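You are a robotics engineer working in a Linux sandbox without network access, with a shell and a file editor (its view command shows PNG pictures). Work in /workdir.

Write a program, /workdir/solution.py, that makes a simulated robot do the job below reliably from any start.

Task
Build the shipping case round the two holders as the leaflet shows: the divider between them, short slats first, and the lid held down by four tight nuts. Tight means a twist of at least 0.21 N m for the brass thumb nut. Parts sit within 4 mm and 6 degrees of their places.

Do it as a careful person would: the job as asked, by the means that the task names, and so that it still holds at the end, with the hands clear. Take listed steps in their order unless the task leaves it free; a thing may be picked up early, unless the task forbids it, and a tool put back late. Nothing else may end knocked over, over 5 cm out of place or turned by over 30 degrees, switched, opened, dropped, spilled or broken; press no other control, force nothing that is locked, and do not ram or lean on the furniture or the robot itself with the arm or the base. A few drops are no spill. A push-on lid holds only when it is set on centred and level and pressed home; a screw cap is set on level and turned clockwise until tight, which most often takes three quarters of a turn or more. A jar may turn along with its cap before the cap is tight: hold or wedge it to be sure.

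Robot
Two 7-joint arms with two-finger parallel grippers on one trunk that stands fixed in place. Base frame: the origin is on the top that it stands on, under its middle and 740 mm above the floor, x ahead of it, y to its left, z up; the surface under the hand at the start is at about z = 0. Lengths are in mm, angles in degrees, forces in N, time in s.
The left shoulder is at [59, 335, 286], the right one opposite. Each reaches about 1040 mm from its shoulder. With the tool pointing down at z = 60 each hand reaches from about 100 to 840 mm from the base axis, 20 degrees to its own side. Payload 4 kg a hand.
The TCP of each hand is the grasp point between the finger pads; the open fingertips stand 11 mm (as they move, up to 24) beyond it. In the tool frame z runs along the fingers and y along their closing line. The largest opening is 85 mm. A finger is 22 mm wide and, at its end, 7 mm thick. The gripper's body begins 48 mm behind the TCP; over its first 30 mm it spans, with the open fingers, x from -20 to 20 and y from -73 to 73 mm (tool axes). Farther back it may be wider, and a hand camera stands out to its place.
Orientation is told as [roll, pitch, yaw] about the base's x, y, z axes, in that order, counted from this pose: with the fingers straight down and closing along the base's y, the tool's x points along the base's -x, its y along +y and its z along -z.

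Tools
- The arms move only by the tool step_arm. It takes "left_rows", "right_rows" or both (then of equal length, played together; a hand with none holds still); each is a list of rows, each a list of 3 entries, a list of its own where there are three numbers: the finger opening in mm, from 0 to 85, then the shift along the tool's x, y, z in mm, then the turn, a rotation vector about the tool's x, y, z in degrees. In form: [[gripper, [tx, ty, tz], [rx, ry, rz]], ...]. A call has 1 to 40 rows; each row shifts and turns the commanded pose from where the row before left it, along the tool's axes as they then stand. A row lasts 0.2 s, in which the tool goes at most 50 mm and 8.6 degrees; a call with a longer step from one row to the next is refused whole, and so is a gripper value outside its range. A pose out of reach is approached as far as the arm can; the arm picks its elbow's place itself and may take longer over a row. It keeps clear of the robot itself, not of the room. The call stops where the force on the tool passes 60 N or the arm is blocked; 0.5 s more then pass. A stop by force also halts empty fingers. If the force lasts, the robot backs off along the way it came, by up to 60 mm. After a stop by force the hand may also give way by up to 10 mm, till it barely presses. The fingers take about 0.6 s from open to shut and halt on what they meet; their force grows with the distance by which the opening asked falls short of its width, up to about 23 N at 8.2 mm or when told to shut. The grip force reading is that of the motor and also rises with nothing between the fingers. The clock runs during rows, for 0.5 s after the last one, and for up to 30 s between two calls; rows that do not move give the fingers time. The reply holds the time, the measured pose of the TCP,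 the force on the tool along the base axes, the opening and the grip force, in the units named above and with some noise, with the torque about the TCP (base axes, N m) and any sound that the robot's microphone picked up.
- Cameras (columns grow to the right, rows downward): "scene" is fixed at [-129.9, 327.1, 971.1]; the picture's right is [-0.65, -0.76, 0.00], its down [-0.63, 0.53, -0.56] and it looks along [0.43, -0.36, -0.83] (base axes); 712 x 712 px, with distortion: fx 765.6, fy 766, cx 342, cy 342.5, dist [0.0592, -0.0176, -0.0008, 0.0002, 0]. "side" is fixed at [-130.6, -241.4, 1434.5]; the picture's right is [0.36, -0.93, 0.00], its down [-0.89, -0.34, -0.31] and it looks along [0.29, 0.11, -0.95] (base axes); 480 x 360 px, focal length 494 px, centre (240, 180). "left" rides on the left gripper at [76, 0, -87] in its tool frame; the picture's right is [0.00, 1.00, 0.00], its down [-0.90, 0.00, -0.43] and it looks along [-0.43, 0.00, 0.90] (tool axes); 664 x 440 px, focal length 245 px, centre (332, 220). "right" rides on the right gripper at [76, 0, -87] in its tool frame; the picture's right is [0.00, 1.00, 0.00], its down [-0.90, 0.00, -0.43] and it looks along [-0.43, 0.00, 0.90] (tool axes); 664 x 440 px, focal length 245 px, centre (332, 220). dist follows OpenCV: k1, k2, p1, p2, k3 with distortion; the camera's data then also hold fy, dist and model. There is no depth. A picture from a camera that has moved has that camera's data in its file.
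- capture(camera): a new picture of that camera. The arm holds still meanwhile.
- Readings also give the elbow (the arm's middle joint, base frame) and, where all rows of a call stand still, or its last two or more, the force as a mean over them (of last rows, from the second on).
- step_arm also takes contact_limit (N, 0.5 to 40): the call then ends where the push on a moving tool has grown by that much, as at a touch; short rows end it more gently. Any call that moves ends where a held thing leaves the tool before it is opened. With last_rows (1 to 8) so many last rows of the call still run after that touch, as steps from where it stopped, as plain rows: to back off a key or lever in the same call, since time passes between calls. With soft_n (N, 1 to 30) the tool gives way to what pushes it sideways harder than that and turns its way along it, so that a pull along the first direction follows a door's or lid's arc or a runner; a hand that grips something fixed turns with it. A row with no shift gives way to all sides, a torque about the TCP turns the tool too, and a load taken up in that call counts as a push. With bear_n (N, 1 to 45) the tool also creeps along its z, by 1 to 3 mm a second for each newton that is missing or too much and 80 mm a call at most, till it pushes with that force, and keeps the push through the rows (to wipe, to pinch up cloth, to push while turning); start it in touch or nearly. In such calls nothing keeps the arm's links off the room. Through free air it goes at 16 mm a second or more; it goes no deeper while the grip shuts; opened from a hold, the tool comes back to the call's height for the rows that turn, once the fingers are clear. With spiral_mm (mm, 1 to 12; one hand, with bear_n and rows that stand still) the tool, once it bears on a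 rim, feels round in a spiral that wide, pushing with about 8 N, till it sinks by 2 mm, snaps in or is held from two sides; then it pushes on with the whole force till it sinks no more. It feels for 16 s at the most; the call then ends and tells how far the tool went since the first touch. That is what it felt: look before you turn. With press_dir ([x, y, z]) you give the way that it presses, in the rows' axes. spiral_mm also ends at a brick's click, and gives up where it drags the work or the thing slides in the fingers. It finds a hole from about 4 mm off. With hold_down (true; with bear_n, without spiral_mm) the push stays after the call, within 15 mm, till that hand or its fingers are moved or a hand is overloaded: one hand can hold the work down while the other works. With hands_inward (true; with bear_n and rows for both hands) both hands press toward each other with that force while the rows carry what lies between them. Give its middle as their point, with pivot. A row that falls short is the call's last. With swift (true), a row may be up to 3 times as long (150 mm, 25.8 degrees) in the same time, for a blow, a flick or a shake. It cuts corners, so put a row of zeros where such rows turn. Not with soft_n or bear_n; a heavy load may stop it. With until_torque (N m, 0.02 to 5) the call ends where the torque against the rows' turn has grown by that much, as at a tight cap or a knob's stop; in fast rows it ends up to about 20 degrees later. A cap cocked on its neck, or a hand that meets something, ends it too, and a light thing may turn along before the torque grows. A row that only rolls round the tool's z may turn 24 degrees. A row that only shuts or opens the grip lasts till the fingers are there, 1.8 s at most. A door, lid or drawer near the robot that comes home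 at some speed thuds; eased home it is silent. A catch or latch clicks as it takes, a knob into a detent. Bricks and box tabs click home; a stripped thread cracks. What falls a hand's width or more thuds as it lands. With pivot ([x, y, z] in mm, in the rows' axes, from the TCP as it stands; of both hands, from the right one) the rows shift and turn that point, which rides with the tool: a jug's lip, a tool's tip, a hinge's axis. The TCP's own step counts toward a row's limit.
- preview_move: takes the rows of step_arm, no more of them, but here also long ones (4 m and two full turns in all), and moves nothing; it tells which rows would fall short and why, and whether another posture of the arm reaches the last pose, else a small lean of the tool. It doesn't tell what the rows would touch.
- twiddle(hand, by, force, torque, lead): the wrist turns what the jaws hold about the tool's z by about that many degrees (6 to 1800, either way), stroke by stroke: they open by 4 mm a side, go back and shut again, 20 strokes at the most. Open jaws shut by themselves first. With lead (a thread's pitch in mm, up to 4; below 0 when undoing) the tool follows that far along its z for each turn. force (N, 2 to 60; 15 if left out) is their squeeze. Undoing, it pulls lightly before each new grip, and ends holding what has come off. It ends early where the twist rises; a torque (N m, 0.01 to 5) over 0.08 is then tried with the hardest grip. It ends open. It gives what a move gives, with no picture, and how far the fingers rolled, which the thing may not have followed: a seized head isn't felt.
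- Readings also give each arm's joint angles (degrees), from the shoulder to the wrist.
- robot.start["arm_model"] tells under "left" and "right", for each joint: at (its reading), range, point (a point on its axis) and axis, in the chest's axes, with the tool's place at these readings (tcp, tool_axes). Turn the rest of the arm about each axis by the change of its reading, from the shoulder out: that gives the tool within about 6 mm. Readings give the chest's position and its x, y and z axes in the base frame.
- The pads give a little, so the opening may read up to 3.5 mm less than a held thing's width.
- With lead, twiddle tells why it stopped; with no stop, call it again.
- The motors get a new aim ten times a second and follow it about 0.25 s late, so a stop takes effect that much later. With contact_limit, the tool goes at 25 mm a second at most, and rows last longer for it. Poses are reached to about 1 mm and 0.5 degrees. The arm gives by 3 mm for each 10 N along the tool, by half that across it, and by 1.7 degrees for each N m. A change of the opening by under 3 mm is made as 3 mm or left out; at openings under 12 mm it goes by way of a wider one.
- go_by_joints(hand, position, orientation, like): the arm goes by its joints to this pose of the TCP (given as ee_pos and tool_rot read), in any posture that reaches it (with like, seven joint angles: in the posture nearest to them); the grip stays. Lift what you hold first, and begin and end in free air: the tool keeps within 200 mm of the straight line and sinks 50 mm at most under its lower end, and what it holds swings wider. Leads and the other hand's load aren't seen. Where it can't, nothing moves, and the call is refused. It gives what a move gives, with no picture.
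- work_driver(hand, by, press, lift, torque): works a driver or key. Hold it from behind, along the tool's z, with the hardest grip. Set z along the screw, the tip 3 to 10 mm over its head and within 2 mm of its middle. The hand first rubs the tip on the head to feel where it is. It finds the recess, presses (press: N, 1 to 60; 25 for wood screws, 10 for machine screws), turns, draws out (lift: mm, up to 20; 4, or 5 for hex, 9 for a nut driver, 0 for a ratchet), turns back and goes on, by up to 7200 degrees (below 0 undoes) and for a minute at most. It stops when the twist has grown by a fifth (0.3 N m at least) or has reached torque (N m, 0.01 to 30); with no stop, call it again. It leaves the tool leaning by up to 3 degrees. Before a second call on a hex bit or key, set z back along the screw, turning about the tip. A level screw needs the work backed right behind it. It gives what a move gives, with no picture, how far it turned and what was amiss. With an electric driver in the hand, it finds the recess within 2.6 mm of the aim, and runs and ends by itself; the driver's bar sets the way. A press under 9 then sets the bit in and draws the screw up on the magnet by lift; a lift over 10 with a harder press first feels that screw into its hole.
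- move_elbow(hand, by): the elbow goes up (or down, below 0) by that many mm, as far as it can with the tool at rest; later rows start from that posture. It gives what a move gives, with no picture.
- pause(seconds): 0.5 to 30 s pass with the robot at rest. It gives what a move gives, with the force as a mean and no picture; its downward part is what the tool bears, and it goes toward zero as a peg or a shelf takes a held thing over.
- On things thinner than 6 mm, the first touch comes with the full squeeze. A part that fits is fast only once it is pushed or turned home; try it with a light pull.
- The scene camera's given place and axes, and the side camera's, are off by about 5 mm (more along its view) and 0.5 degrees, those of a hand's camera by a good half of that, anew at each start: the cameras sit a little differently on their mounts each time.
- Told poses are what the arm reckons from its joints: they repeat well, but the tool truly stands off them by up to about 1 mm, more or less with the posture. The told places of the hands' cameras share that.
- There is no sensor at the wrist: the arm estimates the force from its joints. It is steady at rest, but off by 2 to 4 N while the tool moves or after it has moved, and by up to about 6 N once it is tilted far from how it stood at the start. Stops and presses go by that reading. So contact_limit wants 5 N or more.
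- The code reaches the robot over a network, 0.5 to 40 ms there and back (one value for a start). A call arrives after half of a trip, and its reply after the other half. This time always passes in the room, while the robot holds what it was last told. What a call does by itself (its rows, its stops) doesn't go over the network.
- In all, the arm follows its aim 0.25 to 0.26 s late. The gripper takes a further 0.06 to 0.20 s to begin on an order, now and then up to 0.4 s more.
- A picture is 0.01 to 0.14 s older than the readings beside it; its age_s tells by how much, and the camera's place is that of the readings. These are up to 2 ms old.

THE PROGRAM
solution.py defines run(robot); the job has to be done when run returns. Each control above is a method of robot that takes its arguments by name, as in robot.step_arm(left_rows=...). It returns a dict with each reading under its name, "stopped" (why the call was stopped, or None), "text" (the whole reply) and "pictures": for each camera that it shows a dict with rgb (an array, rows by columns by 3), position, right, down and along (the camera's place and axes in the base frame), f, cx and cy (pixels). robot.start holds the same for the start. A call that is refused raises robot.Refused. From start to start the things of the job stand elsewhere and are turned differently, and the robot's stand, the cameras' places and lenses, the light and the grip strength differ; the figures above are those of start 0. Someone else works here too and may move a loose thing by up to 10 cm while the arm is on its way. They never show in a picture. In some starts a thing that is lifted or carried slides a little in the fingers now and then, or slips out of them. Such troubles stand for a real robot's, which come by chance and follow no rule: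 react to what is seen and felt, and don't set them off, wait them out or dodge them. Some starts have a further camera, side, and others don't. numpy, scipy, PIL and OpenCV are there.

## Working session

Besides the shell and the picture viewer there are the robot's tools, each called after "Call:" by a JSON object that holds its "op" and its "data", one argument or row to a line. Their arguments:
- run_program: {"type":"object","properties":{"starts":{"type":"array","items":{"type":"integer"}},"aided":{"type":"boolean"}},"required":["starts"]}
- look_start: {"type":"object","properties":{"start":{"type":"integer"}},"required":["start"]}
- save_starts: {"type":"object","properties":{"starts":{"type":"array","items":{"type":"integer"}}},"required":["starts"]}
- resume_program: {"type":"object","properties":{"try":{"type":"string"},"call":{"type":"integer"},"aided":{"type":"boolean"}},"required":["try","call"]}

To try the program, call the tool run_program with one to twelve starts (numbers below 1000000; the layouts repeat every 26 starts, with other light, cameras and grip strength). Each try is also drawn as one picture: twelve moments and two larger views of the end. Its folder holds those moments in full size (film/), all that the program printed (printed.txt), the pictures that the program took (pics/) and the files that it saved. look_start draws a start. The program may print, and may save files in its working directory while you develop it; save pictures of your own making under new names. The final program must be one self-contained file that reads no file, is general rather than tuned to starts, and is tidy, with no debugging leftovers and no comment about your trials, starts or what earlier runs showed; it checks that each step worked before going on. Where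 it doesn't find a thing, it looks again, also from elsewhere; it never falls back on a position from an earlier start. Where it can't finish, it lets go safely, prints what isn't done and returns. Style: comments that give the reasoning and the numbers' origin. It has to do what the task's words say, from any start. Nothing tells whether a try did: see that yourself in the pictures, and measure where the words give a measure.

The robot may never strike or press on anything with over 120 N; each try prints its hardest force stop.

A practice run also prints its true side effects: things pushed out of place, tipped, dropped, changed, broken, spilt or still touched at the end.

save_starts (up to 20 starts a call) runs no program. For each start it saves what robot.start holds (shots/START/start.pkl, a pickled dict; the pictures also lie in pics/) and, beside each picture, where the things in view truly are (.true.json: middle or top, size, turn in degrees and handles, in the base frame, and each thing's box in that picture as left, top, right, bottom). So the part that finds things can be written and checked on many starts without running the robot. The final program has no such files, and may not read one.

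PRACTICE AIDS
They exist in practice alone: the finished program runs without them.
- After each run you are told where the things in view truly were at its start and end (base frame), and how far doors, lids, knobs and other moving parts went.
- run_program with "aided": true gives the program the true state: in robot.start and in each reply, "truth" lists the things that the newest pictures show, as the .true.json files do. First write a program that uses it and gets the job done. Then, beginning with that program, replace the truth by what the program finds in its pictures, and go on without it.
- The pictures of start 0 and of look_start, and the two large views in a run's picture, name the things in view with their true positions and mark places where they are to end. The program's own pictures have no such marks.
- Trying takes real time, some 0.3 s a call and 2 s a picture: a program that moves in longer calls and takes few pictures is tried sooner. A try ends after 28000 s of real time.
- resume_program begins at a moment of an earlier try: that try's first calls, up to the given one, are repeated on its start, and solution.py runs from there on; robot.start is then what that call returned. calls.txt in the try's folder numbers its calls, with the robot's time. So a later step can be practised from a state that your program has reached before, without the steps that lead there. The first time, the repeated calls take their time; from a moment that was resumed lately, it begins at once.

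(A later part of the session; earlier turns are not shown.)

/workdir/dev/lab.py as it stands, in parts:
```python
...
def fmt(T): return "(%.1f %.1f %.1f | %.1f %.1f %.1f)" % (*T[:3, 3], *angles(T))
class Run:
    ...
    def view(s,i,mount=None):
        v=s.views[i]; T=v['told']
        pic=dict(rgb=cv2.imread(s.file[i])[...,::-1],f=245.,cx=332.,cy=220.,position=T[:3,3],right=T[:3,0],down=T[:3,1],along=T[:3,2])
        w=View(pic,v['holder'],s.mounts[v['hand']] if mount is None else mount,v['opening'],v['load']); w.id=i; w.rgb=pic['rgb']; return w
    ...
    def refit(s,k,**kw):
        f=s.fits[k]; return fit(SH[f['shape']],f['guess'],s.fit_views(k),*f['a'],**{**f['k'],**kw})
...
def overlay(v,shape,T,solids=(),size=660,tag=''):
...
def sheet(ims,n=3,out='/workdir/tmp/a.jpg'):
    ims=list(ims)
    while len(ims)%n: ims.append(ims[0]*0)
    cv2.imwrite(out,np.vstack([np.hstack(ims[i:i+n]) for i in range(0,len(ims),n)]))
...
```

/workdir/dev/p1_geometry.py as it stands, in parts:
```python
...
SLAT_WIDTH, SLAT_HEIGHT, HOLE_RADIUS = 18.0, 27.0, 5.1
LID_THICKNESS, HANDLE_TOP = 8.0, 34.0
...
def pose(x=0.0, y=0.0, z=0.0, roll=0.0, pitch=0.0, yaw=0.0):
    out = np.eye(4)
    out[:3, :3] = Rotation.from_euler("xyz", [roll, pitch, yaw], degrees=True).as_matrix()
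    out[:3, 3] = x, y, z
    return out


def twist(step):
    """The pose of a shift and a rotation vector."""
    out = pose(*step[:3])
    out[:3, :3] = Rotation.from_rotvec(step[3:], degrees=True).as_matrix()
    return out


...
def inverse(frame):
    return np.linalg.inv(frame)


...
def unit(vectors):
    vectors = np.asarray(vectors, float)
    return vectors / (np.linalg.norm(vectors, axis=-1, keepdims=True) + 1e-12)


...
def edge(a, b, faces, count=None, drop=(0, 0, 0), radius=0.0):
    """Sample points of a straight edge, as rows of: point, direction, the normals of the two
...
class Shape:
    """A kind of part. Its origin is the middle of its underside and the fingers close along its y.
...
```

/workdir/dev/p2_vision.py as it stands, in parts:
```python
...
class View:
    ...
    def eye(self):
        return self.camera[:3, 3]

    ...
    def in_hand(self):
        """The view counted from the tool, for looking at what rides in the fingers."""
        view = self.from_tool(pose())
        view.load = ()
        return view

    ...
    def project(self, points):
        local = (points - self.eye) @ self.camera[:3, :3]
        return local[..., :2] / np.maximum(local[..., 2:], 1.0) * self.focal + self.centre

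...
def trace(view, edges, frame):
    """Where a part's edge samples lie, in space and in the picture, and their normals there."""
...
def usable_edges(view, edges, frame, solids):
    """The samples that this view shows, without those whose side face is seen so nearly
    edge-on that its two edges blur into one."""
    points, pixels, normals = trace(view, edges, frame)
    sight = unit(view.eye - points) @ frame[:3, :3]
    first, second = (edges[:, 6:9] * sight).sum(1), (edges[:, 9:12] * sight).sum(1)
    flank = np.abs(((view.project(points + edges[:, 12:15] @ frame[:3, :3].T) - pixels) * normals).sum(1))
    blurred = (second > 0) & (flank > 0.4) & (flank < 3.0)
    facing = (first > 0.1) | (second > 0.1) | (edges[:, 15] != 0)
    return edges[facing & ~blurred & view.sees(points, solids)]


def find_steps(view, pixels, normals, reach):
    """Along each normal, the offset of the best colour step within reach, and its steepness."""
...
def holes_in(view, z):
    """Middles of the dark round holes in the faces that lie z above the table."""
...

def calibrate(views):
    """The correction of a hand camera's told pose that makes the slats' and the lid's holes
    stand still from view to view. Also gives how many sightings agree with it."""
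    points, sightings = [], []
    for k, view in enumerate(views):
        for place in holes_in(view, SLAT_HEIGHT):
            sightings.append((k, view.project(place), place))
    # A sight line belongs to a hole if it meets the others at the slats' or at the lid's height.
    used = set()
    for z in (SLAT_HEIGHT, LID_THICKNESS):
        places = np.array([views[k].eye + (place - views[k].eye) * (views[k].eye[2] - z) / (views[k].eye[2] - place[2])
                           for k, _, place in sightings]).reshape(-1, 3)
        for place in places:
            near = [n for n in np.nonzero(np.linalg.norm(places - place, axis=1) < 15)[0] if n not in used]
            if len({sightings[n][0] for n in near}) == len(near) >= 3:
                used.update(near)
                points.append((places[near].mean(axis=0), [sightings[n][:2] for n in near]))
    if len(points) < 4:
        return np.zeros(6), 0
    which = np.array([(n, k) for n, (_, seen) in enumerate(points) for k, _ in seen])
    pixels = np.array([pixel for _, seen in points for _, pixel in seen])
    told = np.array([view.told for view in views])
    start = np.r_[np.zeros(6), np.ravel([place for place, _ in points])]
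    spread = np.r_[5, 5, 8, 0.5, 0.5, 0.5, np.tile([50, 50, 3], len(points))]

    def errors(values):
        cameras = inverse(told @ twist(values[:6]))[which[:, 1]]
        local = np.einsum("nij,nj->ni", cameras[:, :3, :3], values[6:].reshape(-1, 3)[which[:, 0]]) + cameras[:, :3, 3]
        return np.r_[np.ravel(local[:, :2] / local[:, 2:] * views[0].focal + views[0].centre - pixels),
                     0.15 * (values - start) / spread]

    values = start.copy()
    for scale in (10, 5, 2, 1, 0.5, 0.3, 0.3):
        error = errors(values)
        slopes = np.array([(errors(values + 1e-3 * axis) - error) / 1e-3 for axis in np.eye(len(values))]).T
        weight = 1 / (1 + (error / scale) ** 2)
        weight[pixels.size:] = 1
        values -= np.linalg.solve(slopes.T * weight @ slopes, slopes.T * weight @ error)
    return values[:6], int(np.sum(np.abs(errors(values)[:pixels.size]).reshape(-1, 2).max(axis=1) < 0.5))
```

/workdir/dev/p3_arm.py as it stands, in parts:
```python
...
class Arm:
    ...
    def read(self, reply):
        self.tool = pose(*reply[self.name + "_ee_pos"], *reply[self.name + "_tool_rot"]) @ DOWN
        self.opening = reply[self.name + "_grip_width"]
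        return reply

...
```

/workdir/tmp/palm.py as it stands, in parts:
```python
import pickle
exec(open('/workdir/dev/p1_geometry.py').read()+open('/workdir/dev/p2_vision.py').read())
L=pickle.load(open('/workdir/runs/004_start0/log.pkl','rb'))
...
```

View /workdir/tmp/a.jpg

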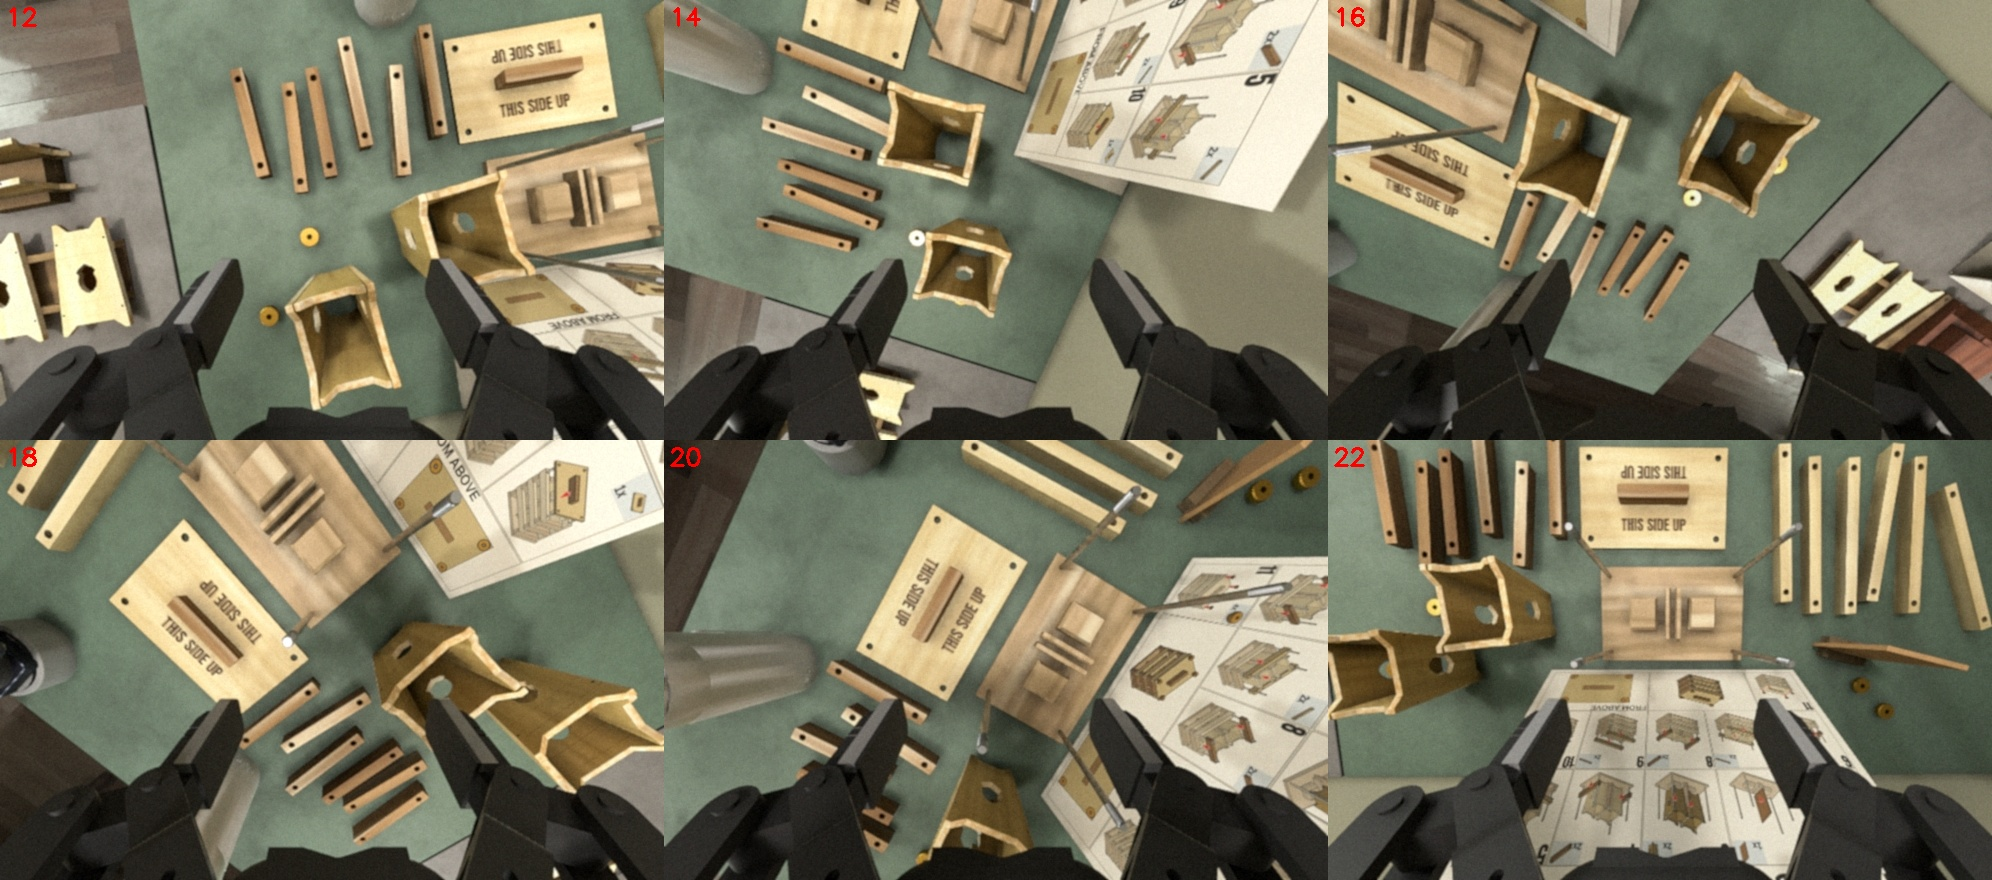

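```bash
cd /workdir && python3 - <<'E'
p=open('dev/p2_vision.py').read()
a=p.index("def calibrate(views):")
p=p[:a]+'''def calibrate(views):
    """The correction of a hand camera's told pose that makes the slats' and the lid's holes
    stand still from view to view. Also gives how many sightings agree with it."""
    sightings = [(k, place) for k, view in enumerate(views) for place in holes_in(view, SLAT_HEIGHT)]
    holes, used = [], set()
    for _, place in sightings:          # no two holes are nearer than 30 mm to each other
        near = [n for n, (_, other) in enumerate(sightings) if n not in used and np.linalg.norm(other - place) < 17]
        if len({sightings[n][0] for n in near}) == len(near) >= 3:
            used.update(near)
            holes.append([sightings[n] for n in near])
    if len(holes) < 4:
        return np.zeros(6), 0
    which = np.array([(n, k) for n, seen in enumerate(holes) for k, _ in seen])
    pixels = np.array([views[k].project(place) for seen in holes for k, place in seen])
    told = np.array([view.told for view in views])
    # The unknowns are the mount's shift and turn and the holes' places, each with a prior.
    prior = np.r_[np.zeros(6), np.ravel([seen[0][1] for seen in holes])]
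    spread = np.r_[5, 5, 8, 0.5, 0.5, 0.5, np.full(3 * len(holes), 50.0)]

    def errors(values):
        cameras = inverse(told @ twist(values[:6]))[which[:, 1]]
        local = np.einsum("nij,nj->ni", cameras[:, :3, :3], values[6:].reshape(-1, 3)[which[:, 0]]) + cameras[:, :3, 3]
        return np.r_[np.ravel(local[:, :2] / local[:, 2:] * views[0].focal + views[0].centre - pixels),
                     0.3 * (values - prior) / spread]

    values = prior.copy()
    for scales in ((10, 5, 2, 1), (3, 1.5, 0.8, 0.8)):
        for scale in scales:
            error = errors(values)
            slopes = np.array([(errors(values + 1e-3 * axis) - error) / 1e-3 for axis in np.eye(len(values))]).T
            weight = 1 / (1 + (error / scale) ** 2)
            weight[pixels.size:] = 1
            values -= np.linalg.solve(slopes.T * weight @ slopes, slopes.T * weight @ error)
        # Now it is plain which holes are the lid's. Their known heights fix the mount along its view.
        prior[8::3] = np.where(values[8::3] > (SLAT_HEIGHT + LID_THICKNESS) / 2, SLAT_HEIGHT, LID_THICKNESS)
        spread[8::3] = 0.2
    return values[:6], int(np.sum(np.abs(errors(values)[:pixels.size]).reshape(-1, 2).max(axis=1) < 0.8))


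'''
open('dev/p2_vision.py','w').write(p)
E
cat > tmp/c1.py <<'E'
exec(open('/workdir/dev/lab.py').read().split("if __name__")[0])
R=Run(8)
for h in ('right','left'):
    ids=[i for i in sorted(R.views) if R.views[i]['hand']==h][:6]
    m,n=calibrate([R.view(i,np.zeros(6)) for i in ids]); print(h,m,n); R.mounts[h]=m
for k in (11,12,13,14,15,46,48,88,90,92,187,219,220,222,223,225,227,233,235,237): p=R.refit(k,reaches=(10,7,4,2.5,1.5,1.5)); print(k,p.shape.name,fmt(p.pose),p.support)
E
python3 tmp/c1.py
```

```text
right [-2.02 -0.83  7.85 -0.28  0.1  -0.06] 71
left [ 1.4   0.6  -0.18 -0.23  0.11  0.07] 72
11 holder (408.0 -342.4 2.3 | 0.2 -0.0 6.4) 0.8928571428571429
12 holder (407.7 -342.5 2.6 | 0.2 0.0 6.4) 0.744
13 holder (408.0 -342.6 2.6 | 0.1 -0.0 6.3) 0.7924528301886793
14 holder (407.5 -342.7 1.6 | 0.1 0.1 6.4) 0.6218487394957983
15 holder (-1.3 -26.2 145.1 | 176.2 -0.2 -0.3) 0.625
46 case (405.2 -109.6 -1.4 | 0.1 0.0 -179.9) 0.8292682926829268
48 case (405.1 -109.8 -0.6 | 0.1 -0.1 -179.9) 0.8602825745682888
88 holder (484.3 -474.8 2.2 | 0.3 0.1 5.0) 0.7816901408450704
90 holder (484.0 -474.9 1.4 | 0.3 0.1 5.1) 0.7744360902255639
92 holder (1.6 26.2 145.1 | -176.1 0.9 0.1) 0.5727272727272728
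187 holder (3.4 26.7 140.3 | -176.4 1.2 0.0) 0.4803921568627451
219 short slat (252.6 -347.5 2.2 | -0.1 0.1 175.0) 0.9777777777777777
220 short slat (252.9 -347.1 0.5 | -0.1 0.1 174.9) 0.8111111111111111
222 short slat (252.9 -347.2 0.2 | -0.0 0.3 174.9) 0.7701863354037267
223 short slat (-5.8 -0.1 33.1 | -179.9 -19.9 -0.3) 1.0
225 short slat (-5.6 0.0 32.9 | -180.0 -19.4 -0.1) 0.7538461538461538
227 short slat (-5.8 -0.0 31.2 | -180.0 -21.1 -0.1) 0.5692307692307692
233 short slat (-7.6 0.0 32.2 | -179.9 -28.5 -0.3) 0.8333333333333334
235 short slat (-7.8 -0.1 30.6 | -180.0 -26.7 -0.1) 0.8301886792452831
237 short slat (-7.9 -0.1 30.1 | -180.0 -26.7 -0.1) 0.7884615384615384
```

```bash
cd /workdir && python3 - <<'E'
exec(open('/workdir/dev/lab.py').read().split("if __name__")[0])
R=Run(8)
ims=[]
for i,(x,y,s) in ((12,(270,150,280)),(18,(360,160,280)),(67,(130,60,280)),(73,(130,60,280)),(16,(160,50,280)),(64,(130,60,280))):
    im=cv2.imread(R.file[i])[y:y+s,x:x+s]; ims.append(cv2.resize(im,(660,660),interpolation=cv2.INTER_CUBIC))
sheet(ims)
E
```

```text
(no output)
```

View /workdir/tmp/a.jpg

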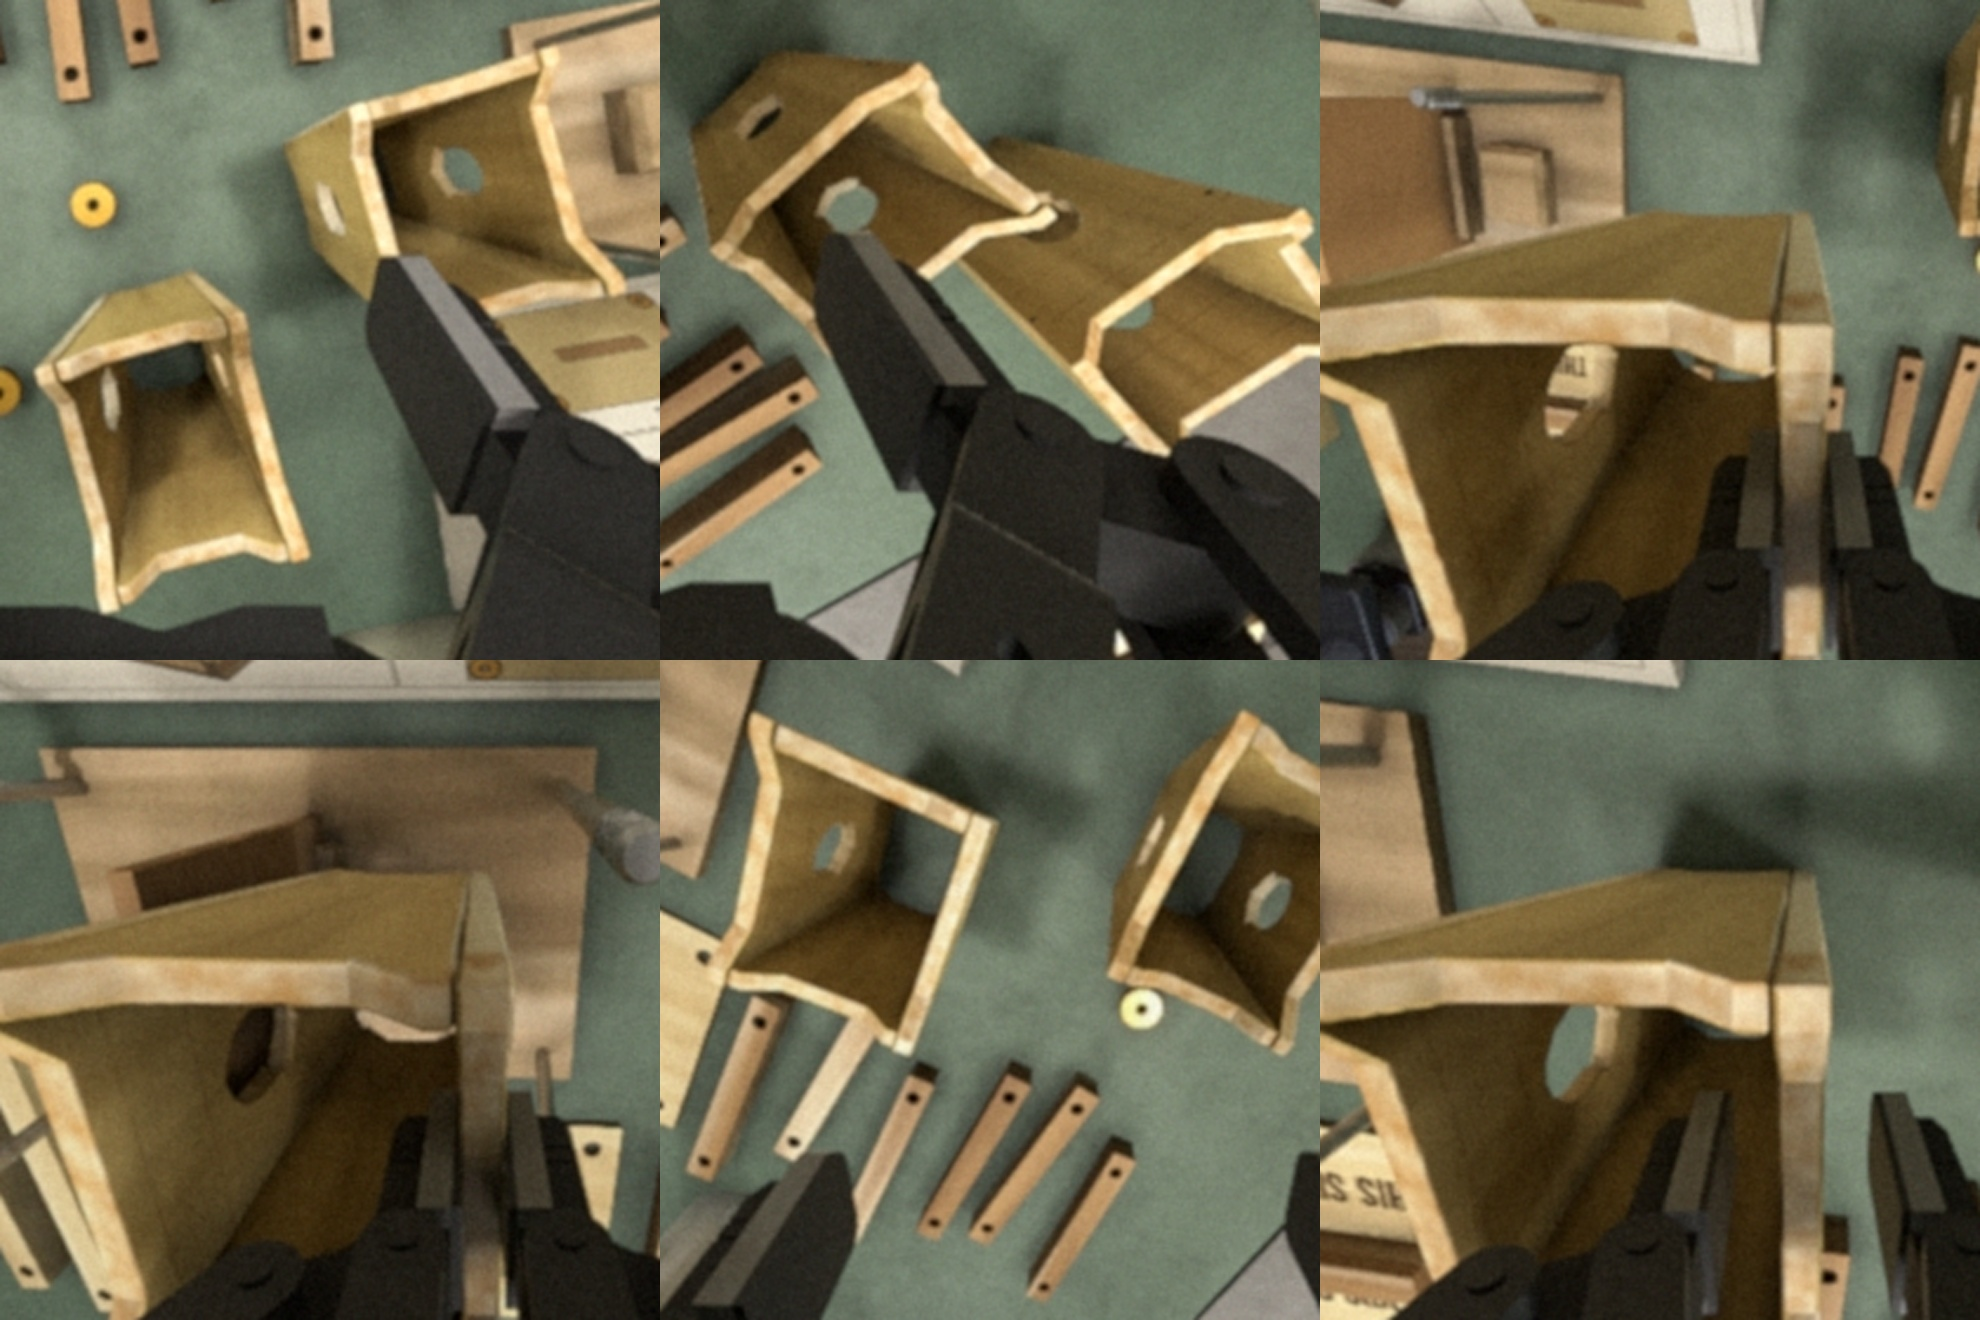

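```bash
cd /workdir && sed -i 's/facing = (first > 0.1) | (second > 0.1)/facing = (first > 0.06) | (second > 0.06)/' dev/p2_vision.py && cat > tmp/h1.py <<'E'
exec(open('/workdir/dev/lab.py').read().split("if __name__")[0])
R=Run(8); R.mounts['right']=np.array([-2.02,-.83,7.85,-.28,.1,-.06]); R.mounts['left']=np.array([1.4,.6,-.18,-.23,.11,.07])
names='y0 ta t x0 tb zs zh x1 x2 nx0 tc zs2 zh2 y1 y2 t2'.split()
th=np.array([29.9,6.6,7,34.5,8.6,145,158,27.4,42,34,8.3,147.5,156.5,17,27,6.7])
def build(th):
    y0,ta,t,x0,tb,zs,zh,x1,x2,nx0,tc,zs2,zh2,y1,y2,t2=th; ta/=100; tb/=100; tc/=100
    rows=[]
    for s in (1,-1):
        S=np.array([s,s,1]); w=x0+tb*zh
        for d in (0,t):
            line=[S*(x,y0+ta*z-d,z) for x,z in ((-w,zh),(-x2,zh),(-x1,zs),(x1,zs),(x2,zh),(w,zh))]
            for a,b,n in zip(line,line[1:],(1,4,11,4,1)): rows+=edge(a,b,(Z,Z),n+(n==1))
        for d in (0,t2):
            line=[S*(nx0+tc*z-d,y,z) for y,z in ((-32,zh2),(-y2,zh2),(-y1,zs2),(y1,zs2),(y2,zh2),(32,zh2))]
            for a,b,n in zip(line,line[1:],(2,3,7,3,2)): rows+=edge(a,b,(Z,Z),n)
        wide=unit(S*(0,1,-ta)); 
        for e in (1,-1):
            end=unit(S*(e,0,-tb))
            rows+=edge(S*(e*x0,y0,0),S*(e*w,y0+ta*zh,zh),(wide,end),12)
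            rows+=edge(S*(e*w,y0+ta*zh,zh),S*(e*w,y0+ta*zh-t,zh),(Z,Z),2)
        rows+=edge(S*(-x0,y0,0),S*(x0,y0,0),(wide,wide),8)
        rows+=edge(S*(nx0,-22,0),S*(nx0,22,0),(unit(S*(1,0,-tc)),)*2,8)
    return Shape('h',[rows])
sets=[(pose(407.6,-342.6,0,yaw=6.4),[R.view(i) for i in (12,14,16,18,22,60,62,64)],(5,5,.5,.1,.1,3)),
      (pose(484,-475,0,yaw=5.1),[R.view(i) for i in (12,14,16,18,95,97,99)],(5,5,.5,.1,.1,3)),
      (pose(-1.3,-26.2,144,176.2,-.2,-.3),[R.view(i).in_hand() for i in (67,71,73,80,84,86)],(3,1,3,.5,1,.5)),
      (pose(1.6,26.2,144,-176.1,.5,0),[R.view(i).in_hand() for i in (102,106,108)],(3,1,3,.5,1,.5))]
x=np.r_[th,np.zeros(24)]; prior=x.copy(); sp=np.r_[np.full(16,3.),np.ravel([s[2] for s in sets])]
H=build(th); H.edges[:,16]=np.arange(len(H.edges))
idx=[[usable_edges(v,H.edges,T,())[:,16].astype(int) for v in vs] for T,vs,_ in sets]
def pix(x):
    E=build(x[:16].copy()).edges; out=[]
    for k,(T,vs,_) in enumerate(sets):
        for v,i in zip(vs,idx[k]): out.append((v,)+trace(v,E[i],T@twist(x[16+6*k:22+6*k]))[1:])
    return out
for reach in (4,3,2.5,2,1.5,1.5,1.5):
    P=pix(x); o,s=map(np.hstack,zip(*[find_steps(v,p,n,reach) for v,p,n in P]))
    p0=np.vstack([p for _,p,_ in P]); n0=np.vstack([n for *_,n in P])
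    J=np.array([((np.vstack([p for _,p,_ in pix(x+1e-3*e)])-p0)*n0).sum(1)/1e-3 for e in np.eye(len(x))]).T
    d=np.zeros(len(x))
    for sc in (reach,reach/2,reach/3):
        w=(s>5)/(1+((o-J@d)/sc)**2)**2/.5; d=np.linalg.solve(J.T*w@J+np.diag(1/sp**2),J.T*w@o-(x-prior)/sp**2)
    x+=d; print(reach,np.mean((s>5)&(abs(o-J@d)<.7)).round(2))
print(dict(zip(names,x[:16].round(2).tolist()))); 
Ts=[T@twist(x[16+6*k:22+6*k]) for k,(T,_,_) in enumerate(sets)]; print(*map(fmt,Ts))
H=build(x[:16].copy())
sheet([overlay(sets[k][1][j],H,Ts[k]) for k,j in ((0,3),(1,0),(0,7),(2,0),(2,2),(3,2))])
E
python3 tmp/h1.py
```

```text
4 0.73
3 0.8
2.5 0.82
2 0.82
1.5 0.83
1.5 0.83
1.5 0.83
{'y0': 29.94, 'ta': 6.53, 't': 6.72, 'x0': 34.93, 'tb': 8.07, 'zs': 144.56, 'zh': 157.72, 'x1': 26.92, 'x2': 41.51, 'nx0': 33.42, 'tc': 8.86, 'zs2': 146.51, 'zh2': 156.46, 'y1': 17.33, 'y2': 28.44, 't2': 6.79}
(407.5 -342.4 0.1 | 0.1 -0.1 6.4) (484.3 -475.1 0.0 | 0.1 -0.1 5.2) (-1.9 -26.9 146.1 | 176.4 -0.3 0.1) (-1.1 25.7 145.7 | -175.9 0.0 0.0)
```

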